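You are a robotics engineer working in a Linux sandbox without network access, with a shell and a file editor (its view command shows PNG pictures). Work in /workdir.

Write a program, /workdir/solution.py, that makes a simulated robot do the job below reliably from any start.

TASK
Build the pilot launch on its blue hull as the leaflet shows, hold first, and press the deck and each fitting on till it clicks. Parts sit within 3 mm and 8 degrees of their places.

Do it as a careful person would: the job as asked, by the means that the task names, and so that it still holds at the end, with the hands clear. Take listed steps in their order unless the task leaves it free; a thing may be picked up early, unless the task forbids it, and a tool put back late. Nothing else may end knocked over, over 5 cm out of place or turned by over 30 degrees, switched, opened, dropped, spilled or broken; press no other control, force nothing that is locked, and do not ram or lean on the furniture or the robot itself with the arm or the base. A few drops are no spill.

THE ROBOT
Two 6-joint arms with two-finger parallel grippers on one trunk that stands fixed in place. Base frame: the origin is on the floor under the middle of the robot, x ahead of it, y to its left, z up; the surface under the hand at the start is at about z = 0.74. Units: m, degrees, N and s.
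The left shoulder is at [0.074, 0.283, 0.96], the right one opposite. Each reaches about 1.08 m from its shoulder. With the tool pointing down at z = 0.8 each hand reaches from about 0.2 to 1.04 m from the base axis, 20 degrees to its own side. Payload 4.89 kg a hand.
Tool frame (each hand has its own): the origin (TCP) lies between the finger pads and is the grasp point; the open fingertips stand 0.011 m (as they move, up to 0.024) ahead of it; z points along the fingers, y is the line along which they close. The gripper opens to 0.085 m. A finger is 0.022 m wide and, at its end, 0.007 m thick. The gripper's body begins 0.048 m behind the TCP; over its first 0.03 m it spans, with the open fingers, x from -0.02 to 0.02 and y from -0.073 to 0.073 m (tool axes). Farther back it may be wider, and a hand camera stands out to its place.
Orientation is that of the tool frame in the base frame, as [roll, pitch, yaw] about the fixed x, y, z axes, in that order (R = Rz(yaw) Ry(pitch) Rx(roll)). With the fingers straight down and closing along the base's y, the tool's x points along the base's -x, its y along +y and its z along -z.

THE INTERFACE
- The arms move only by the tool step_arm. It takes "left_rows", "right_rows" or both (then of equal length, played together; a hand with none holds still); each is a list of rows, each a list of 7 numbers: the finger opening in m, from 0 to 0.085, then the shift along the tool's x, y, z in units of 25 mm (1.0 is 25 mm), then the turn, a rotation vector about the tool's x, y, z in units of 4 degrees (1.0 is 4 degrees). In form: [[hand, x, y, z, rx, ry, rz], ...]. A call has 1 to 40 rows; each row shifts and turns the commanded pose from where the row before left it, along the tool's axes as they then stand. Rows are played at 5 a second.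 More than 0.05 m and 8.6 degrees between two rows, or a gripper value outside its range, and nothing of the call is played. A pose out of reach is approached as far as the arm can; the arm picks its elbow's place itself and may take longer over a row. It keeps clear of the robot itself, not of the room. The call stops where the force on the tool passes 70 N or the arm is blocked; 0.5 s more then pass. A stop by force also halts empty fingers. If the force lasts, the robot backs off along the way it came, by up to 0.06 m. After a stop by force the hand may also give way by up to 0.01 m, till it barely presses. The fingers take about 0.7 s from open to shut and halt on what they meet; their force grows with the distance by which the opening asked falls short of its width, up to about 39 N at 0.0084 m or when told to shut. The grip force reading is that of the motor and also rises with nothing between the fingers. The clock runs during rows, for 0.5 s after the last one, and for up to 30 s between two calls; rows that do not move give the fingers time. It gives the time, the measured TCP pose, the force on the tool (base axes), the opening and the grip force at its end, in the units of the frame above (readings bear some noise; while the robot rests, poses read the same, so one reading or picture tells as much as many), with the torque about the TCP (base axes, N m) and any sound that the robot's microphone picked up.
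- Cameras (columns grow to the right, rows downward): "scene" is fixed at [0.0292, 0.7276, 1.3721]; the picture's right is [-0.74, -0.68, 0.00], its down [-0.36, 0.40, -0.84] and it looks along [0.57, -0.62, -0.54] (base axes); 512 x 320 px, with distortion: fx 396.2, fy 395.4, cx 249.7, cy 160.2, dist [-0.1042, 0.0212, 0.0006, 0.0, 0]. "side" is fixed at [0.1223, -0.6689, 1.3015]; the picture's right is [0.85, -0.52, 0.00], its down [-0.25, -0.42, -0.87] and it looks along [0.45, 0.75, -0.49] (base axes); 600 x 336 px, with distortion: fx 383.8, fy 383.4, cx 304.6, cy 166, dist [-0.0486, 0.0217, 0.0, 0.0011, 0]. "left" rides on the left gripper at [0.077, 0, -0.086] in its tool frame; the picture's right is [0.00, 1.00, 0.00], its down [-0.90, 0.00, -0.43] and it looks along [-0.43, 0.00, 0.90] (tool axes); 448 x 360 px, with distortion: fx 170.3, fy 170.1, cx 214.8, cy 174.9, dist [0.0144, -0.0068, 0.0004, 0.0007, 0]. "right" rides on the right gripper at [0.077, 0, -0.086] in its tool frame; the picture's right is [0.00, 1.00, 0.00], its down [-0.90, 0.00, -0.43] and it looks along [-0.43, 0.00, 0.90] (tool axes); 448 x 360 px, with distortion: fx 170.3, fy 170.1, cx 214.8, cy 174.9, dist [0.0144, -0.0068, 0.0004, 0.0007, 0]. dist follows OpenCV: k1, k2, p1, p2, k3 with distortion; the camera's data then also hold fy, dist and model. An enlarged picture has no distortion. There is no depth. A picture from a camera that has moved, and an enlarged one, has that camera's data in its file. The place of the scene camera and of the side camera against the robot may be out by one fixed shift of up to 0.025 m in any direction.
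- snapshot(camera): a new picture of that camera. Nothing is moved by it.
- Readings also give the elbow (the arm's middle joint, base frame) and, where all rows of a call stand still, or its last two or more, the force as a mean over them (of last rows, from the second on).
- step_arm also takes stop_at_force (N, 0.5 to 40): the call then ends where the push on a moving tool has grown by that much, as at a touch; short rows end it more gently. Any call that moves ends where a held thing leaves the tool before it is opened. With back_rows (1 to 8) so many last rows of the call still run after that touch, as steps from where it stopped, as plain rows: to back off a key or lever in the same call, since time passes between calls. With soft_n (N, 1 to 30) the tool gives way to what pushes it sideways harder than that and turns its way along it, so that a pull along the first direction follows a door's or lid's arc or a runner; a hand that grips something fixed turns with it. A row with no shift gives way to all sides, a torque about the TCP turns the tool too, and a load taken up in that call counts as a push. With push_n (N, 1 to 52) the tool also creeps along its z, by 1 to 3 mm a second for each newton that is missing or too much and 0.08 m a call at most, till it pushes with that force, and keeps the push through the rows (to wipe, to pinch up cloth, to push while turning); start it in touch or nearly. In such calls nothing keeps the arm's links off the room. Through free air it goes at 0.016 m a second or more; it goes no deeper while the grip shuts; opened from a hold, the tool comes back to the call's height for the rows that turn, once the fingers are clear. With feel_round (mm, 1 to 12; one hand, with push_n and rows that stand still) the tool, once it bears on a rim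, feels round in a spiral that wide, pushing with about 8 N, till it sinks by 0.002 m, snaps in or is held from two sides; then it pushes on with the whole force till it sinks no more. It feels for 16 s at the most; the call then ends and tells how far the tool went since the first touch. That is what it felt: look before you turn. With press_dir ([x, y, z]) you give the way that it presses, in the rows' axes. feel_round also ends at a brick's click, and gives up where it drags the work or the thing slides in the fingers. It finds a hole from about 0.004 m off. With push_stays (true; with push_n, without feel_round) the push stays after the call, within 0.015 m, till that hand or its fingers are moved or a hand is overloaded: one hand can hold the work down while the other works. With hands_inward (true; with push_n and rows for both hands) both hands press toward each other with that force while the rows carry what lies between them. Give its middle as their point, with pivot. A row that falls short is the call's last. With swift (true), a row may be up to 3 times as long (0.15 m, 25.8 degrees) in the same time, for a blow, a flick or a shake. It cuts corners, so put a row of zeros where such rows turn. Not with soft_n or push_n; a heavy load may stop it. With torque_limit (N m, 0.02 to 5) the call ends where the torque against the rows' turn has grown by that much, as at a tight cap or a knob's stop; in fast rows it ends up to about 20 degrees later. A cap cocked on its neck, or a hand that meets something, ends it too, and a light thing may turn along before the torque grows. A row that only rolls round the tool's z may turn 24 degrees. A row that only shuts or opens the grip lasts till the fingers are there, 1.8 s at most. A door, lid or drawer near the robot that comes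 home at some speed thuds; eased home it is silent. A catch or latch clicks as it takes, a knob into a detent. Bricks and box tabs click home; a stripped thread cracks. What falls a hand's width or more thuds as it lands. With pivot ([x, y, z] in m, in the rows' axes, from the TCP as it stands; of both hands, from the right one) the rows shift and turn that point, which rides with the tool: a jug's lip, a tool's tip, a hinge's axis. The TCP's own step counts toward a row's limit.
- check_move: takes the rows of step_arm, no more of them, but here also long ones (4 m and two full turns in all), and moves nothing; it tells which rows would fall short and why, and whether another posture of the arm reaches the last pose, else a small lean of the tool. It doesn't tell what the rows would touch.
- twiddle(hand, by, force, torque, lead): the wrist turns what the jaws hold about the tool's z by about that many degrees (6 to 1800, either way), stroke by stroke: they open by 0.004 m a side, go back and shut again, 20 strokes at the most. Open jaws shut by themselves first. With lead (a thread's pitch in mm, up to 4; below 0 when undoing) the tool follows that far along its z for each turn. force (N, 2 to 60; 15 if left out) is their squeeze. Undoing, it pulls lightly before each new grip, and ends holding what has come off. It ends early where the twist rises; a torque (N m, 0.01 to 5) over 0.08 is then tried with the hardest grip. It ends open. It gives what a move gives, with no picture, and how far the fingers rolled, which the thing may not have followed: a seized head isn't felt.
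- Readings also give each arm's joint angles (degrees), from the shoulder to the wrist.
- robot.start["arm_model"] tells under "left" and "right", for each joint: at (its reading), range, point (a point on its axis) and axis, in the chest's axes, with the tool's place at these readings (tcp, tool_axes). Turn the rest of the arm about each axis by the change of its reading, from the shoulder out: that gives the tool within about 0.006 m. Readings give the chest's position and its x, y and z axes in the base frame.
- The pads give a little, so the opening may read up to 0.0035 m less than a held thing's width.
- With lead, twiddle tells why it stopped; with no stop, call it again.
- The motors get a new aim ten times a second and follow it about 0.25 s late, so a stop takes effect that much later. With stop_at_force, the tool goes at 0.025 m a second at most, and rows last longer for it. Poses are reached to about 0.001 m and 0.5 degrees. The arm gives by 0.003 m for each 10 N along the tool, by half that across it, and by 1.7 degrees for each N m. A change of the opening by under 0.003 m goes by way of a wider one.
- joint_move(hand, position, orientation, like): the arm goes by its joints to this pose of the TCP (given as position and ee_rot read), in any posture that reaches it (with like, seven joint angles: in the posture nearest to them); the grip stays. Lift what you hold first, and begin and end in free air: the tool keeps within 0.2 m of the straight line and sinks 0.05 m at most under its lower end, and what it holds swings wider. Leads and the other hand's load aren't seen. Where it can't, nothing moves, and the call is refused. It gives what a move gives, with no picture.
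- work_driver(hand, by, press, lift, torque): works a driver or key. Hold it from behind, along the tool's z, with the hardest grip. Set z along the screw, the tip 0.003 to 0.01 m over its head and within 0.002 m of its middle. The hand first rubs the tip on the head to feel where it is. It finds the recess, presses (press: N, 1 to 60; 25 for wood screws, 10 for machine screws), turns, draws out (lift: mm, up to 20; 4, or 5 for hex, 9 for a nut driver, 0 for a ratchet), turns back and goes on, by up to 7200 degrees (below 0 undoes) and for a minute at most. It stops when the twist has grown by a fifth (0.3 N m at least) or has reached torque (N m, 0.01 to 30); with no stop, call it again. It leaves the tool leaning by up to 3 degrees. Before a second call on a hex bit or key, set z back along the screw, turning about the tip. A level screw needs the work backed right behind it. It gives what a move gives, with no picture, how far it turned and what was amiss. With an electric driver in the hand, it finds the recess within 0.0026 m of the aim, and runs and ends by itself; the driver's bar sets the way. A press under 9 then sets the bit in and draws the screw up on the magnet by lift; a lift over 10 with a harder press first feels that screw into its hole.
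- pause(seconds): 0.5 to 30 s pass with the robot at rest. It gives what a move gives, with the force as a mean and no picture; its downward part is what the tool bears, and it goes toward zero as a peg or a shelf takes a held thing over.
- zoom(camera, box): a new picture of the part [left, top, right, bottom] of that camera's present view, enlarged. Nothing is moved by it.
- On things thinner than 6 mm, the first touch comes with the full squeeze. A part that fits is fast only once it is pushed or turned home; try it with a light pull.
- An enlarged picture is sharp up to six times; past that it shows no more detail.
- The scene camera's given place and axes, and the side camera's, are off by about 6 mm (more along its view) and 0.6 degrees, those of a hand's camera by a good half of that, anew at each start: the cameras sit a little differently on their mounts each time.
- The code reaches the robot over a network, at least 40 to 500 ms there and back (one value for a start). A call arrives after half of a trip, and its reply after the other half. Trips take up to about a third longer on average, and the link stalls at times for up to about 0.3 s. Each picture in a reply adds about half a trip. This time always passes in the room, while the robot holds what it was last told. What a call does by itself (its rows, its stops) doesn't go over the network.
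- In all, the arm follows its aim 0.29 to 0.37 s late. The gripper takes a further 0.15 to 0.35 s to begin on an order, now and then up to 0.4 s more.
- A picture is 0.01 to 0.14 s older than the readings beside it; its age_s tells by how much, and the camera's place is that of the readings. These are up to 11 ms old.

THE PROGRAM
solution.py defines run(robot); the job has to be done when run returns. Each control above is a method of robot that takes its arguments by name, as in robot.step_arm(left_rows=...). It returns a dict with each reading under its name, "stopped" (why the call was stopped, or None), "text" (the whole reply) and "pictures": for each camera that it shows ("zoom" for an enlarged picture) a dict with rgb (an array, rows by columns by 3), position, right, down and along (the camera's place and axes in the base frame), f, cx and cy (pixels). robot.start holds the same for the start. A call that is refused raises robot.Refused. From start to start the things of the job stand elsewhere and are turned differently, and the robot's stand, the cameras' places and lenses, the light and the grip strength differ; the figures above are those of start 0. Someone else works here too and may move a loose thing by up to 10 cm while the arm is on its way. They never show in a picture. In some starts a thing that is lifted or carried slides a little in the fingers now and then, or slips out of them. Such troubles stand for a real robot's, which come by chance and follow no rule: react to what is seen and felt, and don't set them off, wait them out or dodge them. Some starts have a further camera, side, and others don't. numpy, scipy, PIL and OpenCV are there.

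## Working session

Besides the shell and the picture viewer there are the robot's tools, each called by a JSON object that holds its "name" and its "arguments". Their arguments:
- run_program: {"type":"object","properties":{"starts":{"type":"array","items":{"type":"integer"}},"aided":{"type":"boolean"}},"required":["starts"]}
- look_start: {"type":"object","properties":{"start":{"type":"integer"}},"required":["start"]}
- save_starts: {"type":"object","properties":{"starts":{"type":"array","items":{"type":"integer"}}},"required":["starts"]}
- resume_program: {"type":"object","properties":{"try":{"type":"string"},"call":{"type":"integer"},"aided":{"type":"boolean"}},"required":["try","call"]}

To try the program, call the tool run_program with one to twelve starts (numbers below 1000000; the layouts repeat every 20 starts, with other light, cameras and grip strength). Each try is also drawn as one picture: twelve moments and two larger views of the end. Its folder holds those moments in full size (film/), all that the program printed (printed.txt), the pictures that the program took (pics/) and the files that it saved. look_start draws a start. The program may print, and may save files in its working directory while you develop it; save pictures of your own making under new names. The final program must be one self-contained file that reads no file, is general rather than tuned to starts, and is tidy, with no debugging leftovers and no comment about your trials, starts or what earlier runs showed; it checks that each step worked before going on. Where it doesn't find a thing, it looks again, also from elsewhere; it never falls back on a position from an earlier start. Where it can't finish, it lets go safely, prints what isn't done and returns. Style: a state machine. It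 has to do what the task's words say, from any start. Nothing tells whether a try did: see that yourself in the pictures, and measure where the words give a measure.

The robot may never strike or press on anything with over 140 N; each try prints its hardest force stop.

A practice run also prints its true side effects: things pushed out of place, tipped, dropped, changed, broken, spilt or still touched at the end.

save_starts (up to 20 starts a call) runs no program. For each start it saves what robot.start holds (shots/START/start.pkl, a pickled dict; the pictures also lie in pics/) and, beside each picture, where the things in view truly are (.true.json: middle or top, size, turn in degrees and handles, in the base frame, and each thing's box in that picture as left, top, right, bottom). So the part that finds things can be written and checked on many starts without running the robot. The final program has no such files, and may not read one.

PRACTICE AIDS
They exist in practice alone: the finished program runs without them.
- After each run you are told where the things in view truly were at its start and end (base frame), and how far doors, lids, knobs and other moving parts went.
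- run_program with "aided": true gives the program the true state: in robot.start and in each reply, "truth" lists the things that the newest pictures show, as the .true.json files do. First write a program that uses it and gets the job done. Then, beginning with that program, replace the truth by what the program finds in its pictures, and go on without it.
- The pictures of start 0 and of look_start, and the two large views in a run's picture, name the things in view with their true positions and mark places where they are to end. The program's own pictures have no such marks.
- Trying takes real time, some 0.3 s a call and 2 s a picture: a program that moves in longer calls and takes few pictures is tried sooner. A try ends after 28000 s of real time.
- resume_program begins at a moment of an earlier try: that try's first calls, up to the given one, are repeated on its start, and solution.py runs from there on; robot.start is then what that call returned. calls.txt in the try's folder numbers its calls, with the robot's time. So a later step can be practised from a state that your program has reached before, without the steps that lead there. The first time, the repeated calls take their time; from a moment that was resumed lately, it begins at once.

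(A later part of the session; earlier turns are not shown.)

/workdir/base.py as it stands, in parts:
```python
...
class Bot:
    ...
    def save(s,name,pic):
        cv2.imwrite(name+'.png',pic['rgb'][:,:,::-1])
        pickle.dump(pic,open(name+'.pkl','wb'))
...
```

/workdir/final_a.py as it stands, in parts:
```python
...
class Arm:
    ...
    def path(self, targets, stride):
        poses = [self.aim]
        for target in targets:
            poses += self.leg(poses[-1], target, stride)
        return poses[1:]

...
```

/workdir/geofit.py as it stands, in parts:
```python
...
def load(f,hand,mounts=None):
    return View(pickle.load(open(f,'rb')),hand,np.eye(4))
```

```bash
cd /workdir; cat > /tmp/epi.py <<'E'
import json,glob,os,numpy as np,pickle
out={}
for s in range(57,69):
    fs=sorted(glob.glob(f'runs/031_start{s}/pics/*_zoom.json'))
    P=[(os.path.basename(f)[:3],json.load(open(f))) for f in fs]
    # skip the tour: 2 arms x (10+20) pictures
    P=P[60:]
    seq=[];i=0
    while i<len(P):
        p=np.array(P[i][1]['position']);j=i
        while j<len(P) and np.linalg.norm(np.array(P[j][1]['position'])-p)<0.003:j+=1
        seq.append((P[i][0],j-i,p,i));i=j
    txt=''
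    sweeps=[]
    for k,(n,c,p,i) in enumerate(seq):
        if c>=4: txt+=f' [S{n}]';sweeps.append(i)
        else: txt+=' '+''.join('h' if p[2]>0.975 else 'l' for _ in range(c))
    print(s,len(P),txt.replace(' l','l').replace(' h','h'))
    out[s]=([n for n,_ in P],sweeps)
pickle.dump(out,open('/tmp/epi.pkl','wb'))
E
python3 /tmp/epi.py
```

```text
57 76 lllllllllllllllllllllllllllllllllllllllllllllllllllllllhlllhlllhlllhlllhlllh
58 87 lllllllllllllllllllllll [S257]hhhhlllllllllllllllllllllllllllllllllllhlllhlllhlllhlllhlllh
59 83 lllllllllllllllllllllllllllllllllllllllllllllllllllllllhlllhhhhlllhlllhlllhlllhlllh
60 83 lllllllllllllllllllllllllllllllllllllllllllllllhhhhlllllllllllhlllhlllhlllhlllhlllh
61 95 lllhhhhllllllllllllllllllllllllllll [S306]hhhhlllllllllllllllllllllllllllllllllllllllhlllhlllhlllh
62 98 lllllllllllllllllllllllllll [S276]hhhhlllllllllllllll [S371]hhhhlllllllllllllllllllhlllhlllhlllhlllhlllh
63 120 lll [S108]hhhhlllhhhhlllhhhhllll [S198]hhhhlllllllllllllllllll [S347]hhhhlllllllllllllllllllllllllllllllllllhlllllllhlllhlllhlllh
64 123 lllllllhhhhlll [S179]hhhhlllhhhhlllllll [S263]hhhhlllllllllllllllllllllllllllllll [S457]hhhhlllllllllllllllllllhlllhlllhlllhlllhlllh
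65 98 lll [S108]hhhhlllllllllllllllllll [S255]hhhhlllllllllllllllllllllllllllllllllllllllllllllllhlllhlllhlllh
66 87 lllllll [S139]hhhhlllllllllllllllllllllllllllllllllllllllllllllllllllhlllhlllhlllhlllhlllh
67 76 lllllllllllllllllllllllllllllllllllllllllllllllllllllllhlllllllhlllhlllhlllh
68 125 lllllllllllllllhhhhlllllllllllllllll [S330]hhhhlllllllllllllll [S433]hhhhlll [S458]hhhhlllhhhhlllllllllllllllllllllllllllhlllhlllhlllh
```

```bash
cd /workdir; cat > /tmp/epi2.py <<'E'
import json,glob,os,numpy as np
from PIL import Image, ImageDraw
eps=[]
for s in range(57,69):
    fs=sorted(glob.glob(f'runs/031_start{s}/pics/*_zoom.json'))[60:]
    P=[np.array(json.load(open(f))['position']) for f in fs]
    i=0
    while i<len(P)-3:
        same=all(np.linalg.norm(P[i+k]-P[i])<0.003 for k in range(4))
        high=all(P[i+k][2]>0.975 for k in range(4))
        if same: eps.append((s,'sweep',fs[i-3:i]+[fs[i+4],fs[i+6]]));i+=8
        elif high: eps.append((s,'examine',fs[i-3:i]+[fs[i],fs[i+2]]));i+=4
        else: i+=1
print(len(eps))
W,H=250,200
for part in range(0,len(eps),7):
    E=eps[part:part+7]
    m=Image.new('RGB',(W*5,H*len(E)))
    for r,(s,kind,fs) in enumerate(E):
        for c,f in enumerate(fs):
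            im=Image.open(f[:-5]+'.png').convert('RGB').resize((W,H),Image.LANCZOS)
            d=ImageDraw.Draw(im);d.rectangle((0,0,120,12),fill='black');d.text((2,0),f'{s} {kind} {os.path.basename(f)[:3]}',fill='yellow')
            m.paste(im,(c*W,r*H))
    m.save(f'/tmp/ep{part//7}.png')
E
python3 /tmp/epi2.py
```

```text
25
```

View /tmp/ep0.png

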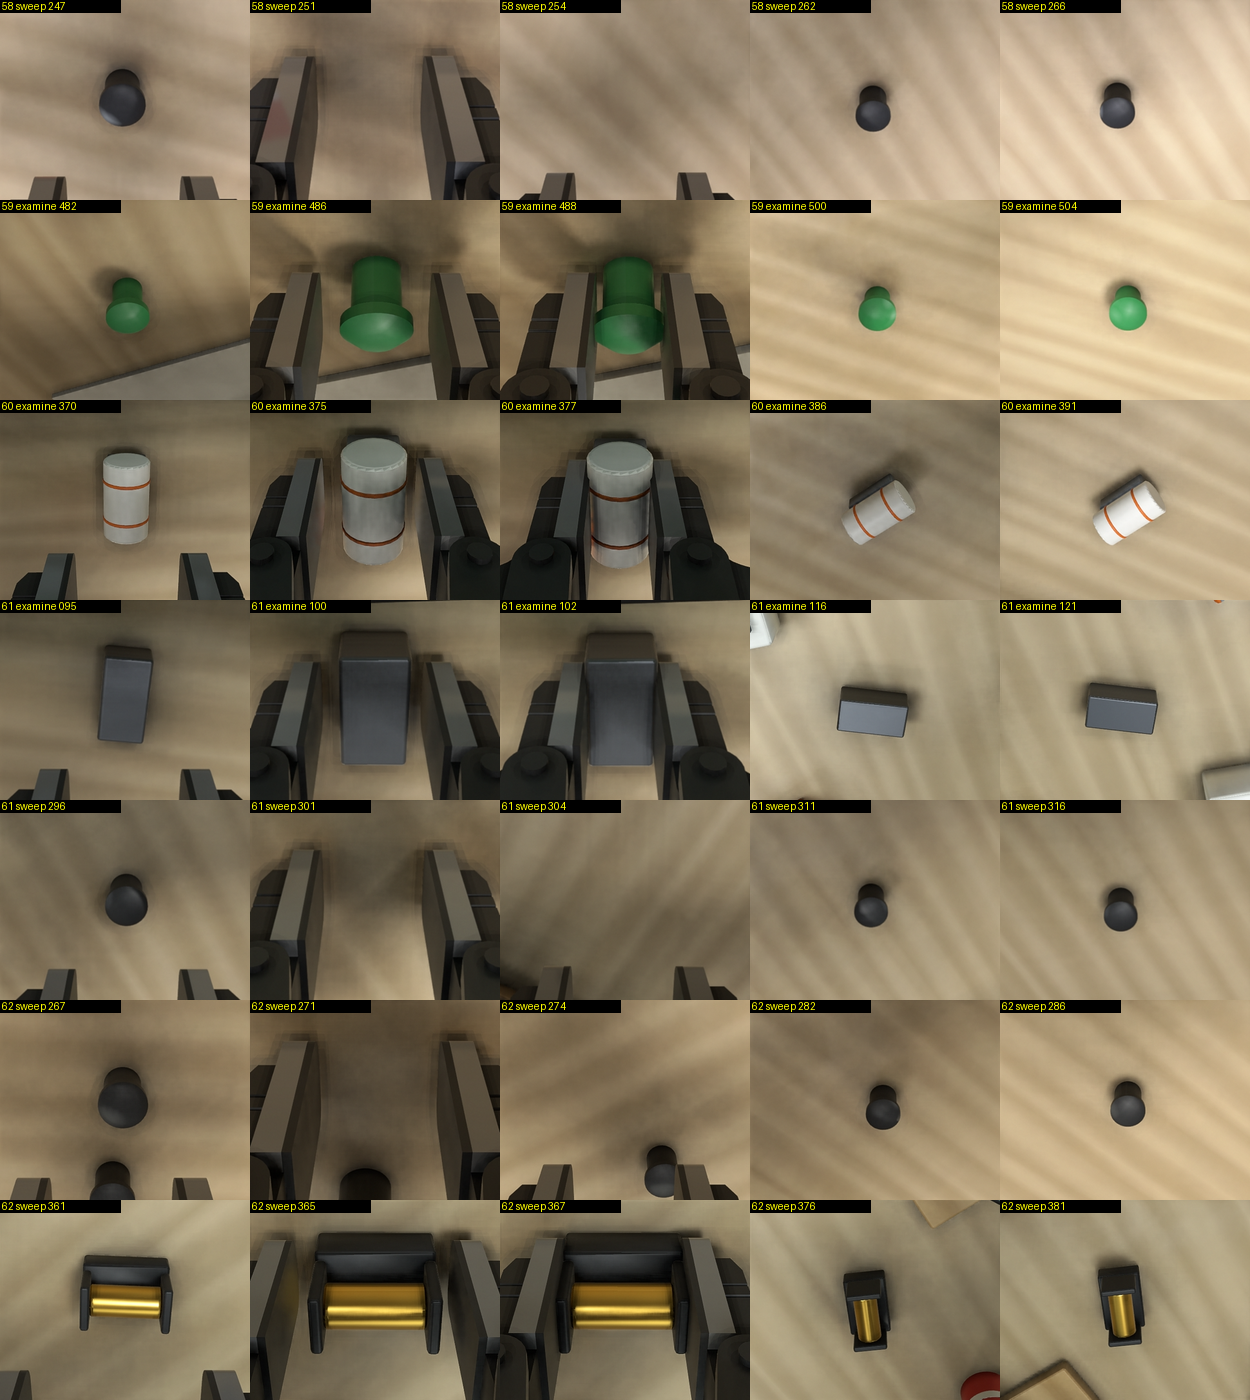

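View /tmp/ep1.png

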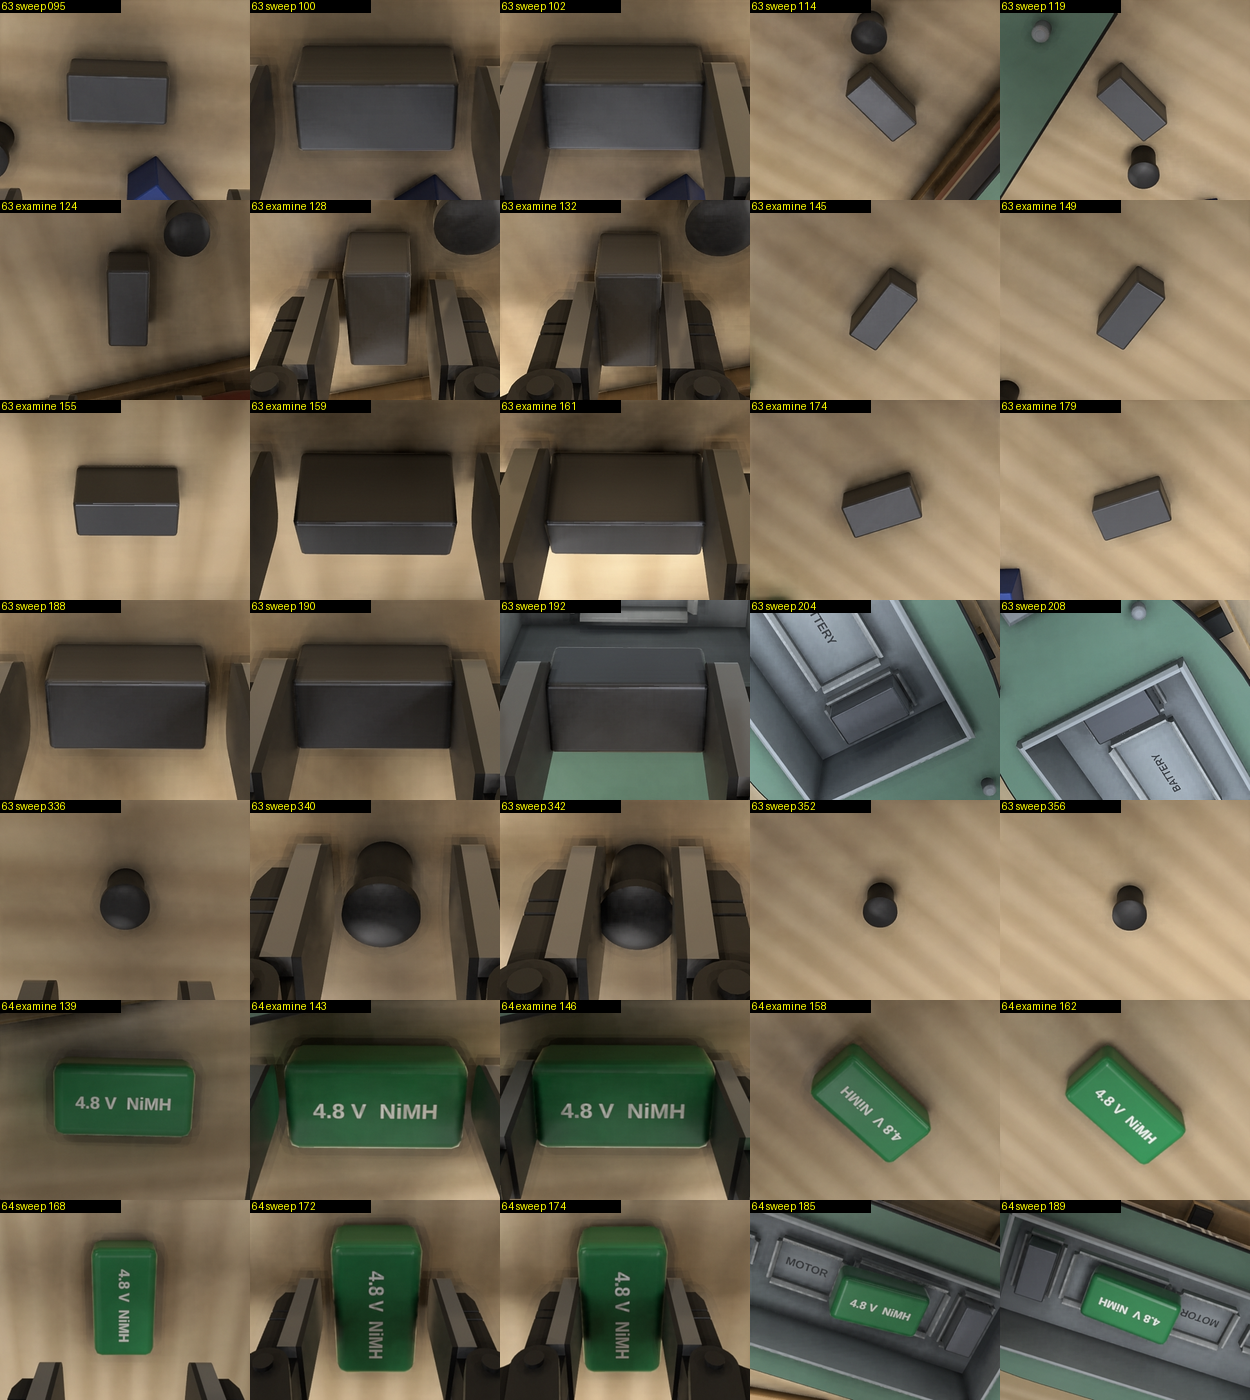

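View /tmp/ep2.png

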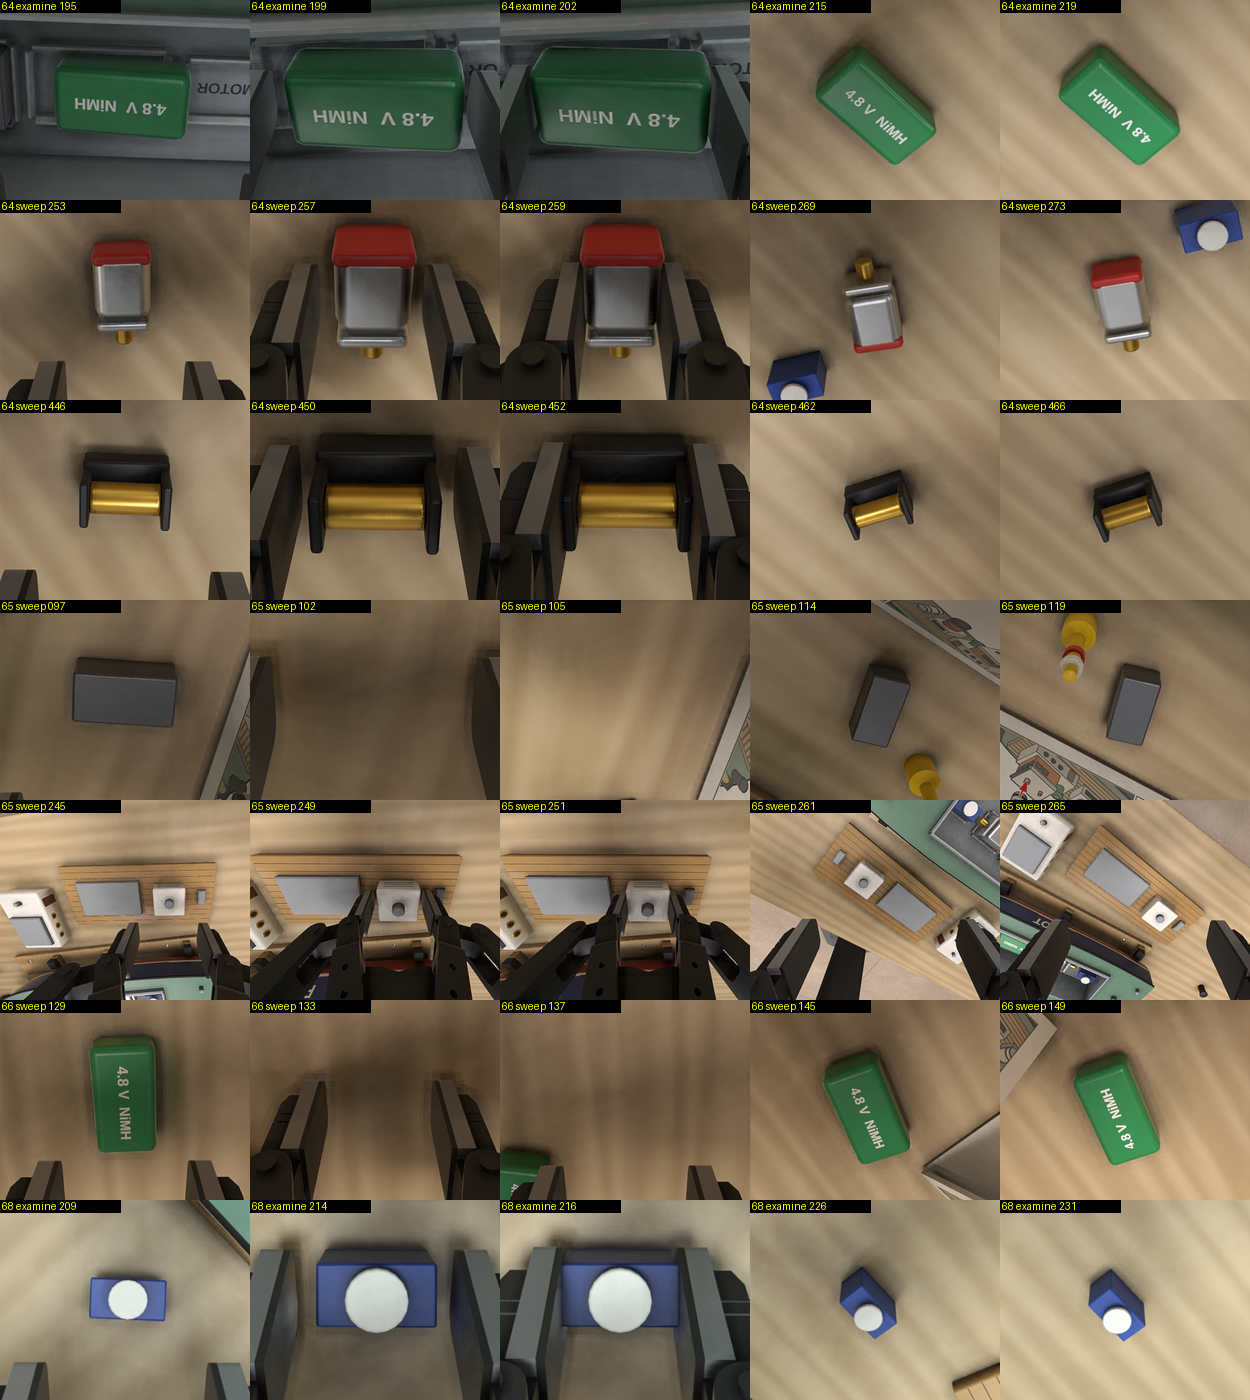

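View /tmp/ep3.png

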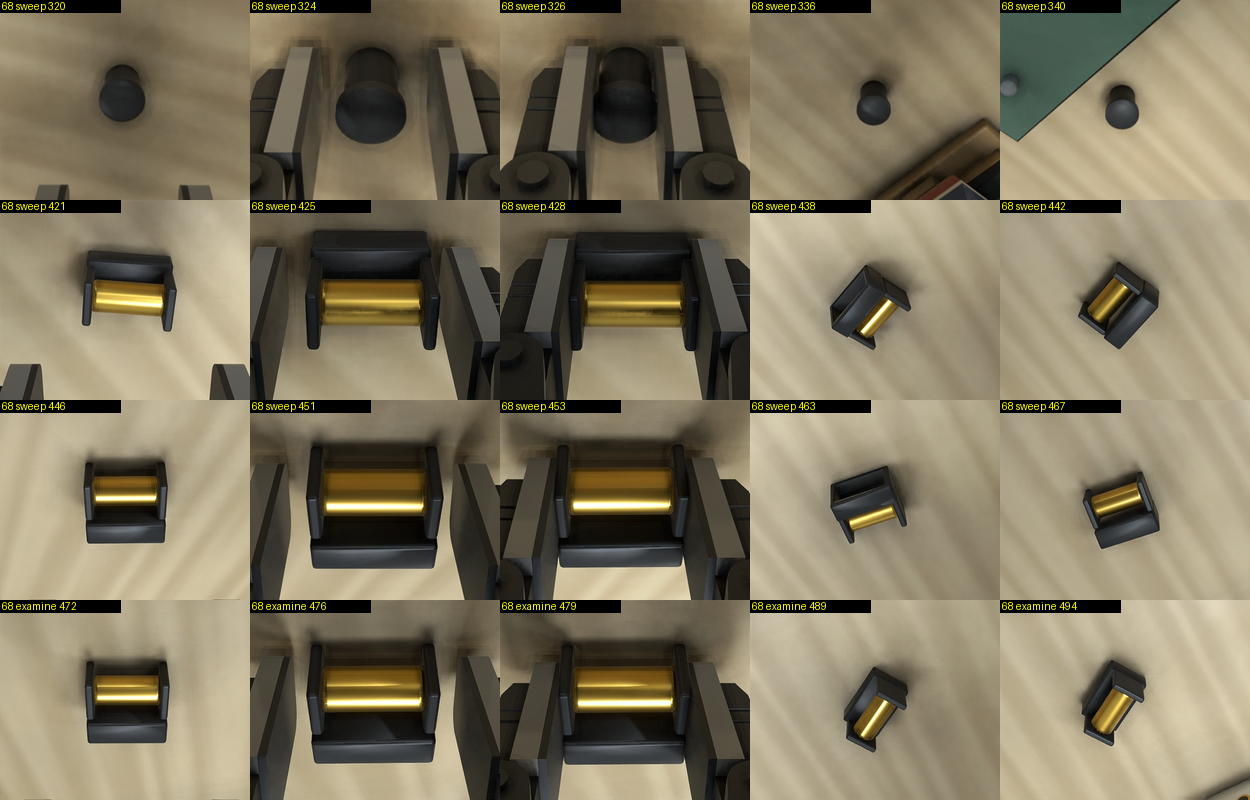

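```bash
cd /workdir; cat > /tmp/gaps.py <<'E'
# calls between the last four zooms (the last parts) – long stretches without pictures mean pressing again
for s in range(57,69):
    L=[l.split() for l in open(f'runs/031_start{s}/calls.txt') if l[0].isdigit()]
    z=[i for i,l in enumerate(L) if l[3]=='zoom'][60:]+[len(L)]
    g=[(b-a-1) for a,b in zip(z,z[1:])]
    print(s,[x for x in g if x>12])
E
python3 /tmp/gaps.py
```

```text
57 [22, 16, 16, 26, 13, 17, 15, 16, 16, 16, 13, 15, 17]
58 [18, 20, 17, 17, 14, 13, 16, 14, 14, 17, 13, 15, 15, 17]
59 [19, 17, 19, 17, 14, 16, 15, 13, 17, 14, 19, 13, 14, 16, 14, 14, 16, 18]
60 [18, 22, 23, 14, 16, 14, 16, 17, 17, 15, 13, 17, 14]
61 [18, 18, 18, 17, 13, 17, 15, 17, 16, 14, 15, 14, 14, 17]
62 [20, 18, 17, 18, 13, 16, 15, 17, 16, 16, 16, 15, 17, 16, 14, 15, 34]
63 [19, 20, 17, 14, 15, 28, 16, 15, 16, 14, 13, 17, 15]
64 [22, 17, 20, 19, 14, 18, 16, 15, 17, 13, 16, 13, 14, 13, 14, 17]
65 [19, 16, 17, 17, 17, 17, 15, 13, 14, 16, 18]
66 [17, 17, 17, 17, 13, 17, 19, 14, 14, 14, 13, 17, 15, 15]
67 [20, 20, 19, 21, 16, 14, 15, 13, 16, 18, 16, 18, 26, 13, 14, 15, 16]
68 [24, 23, 18, 17, 16, 15, 16, 15, 17, 15, 17, 15, 18, 16, 15, 16, 16, 42]
```

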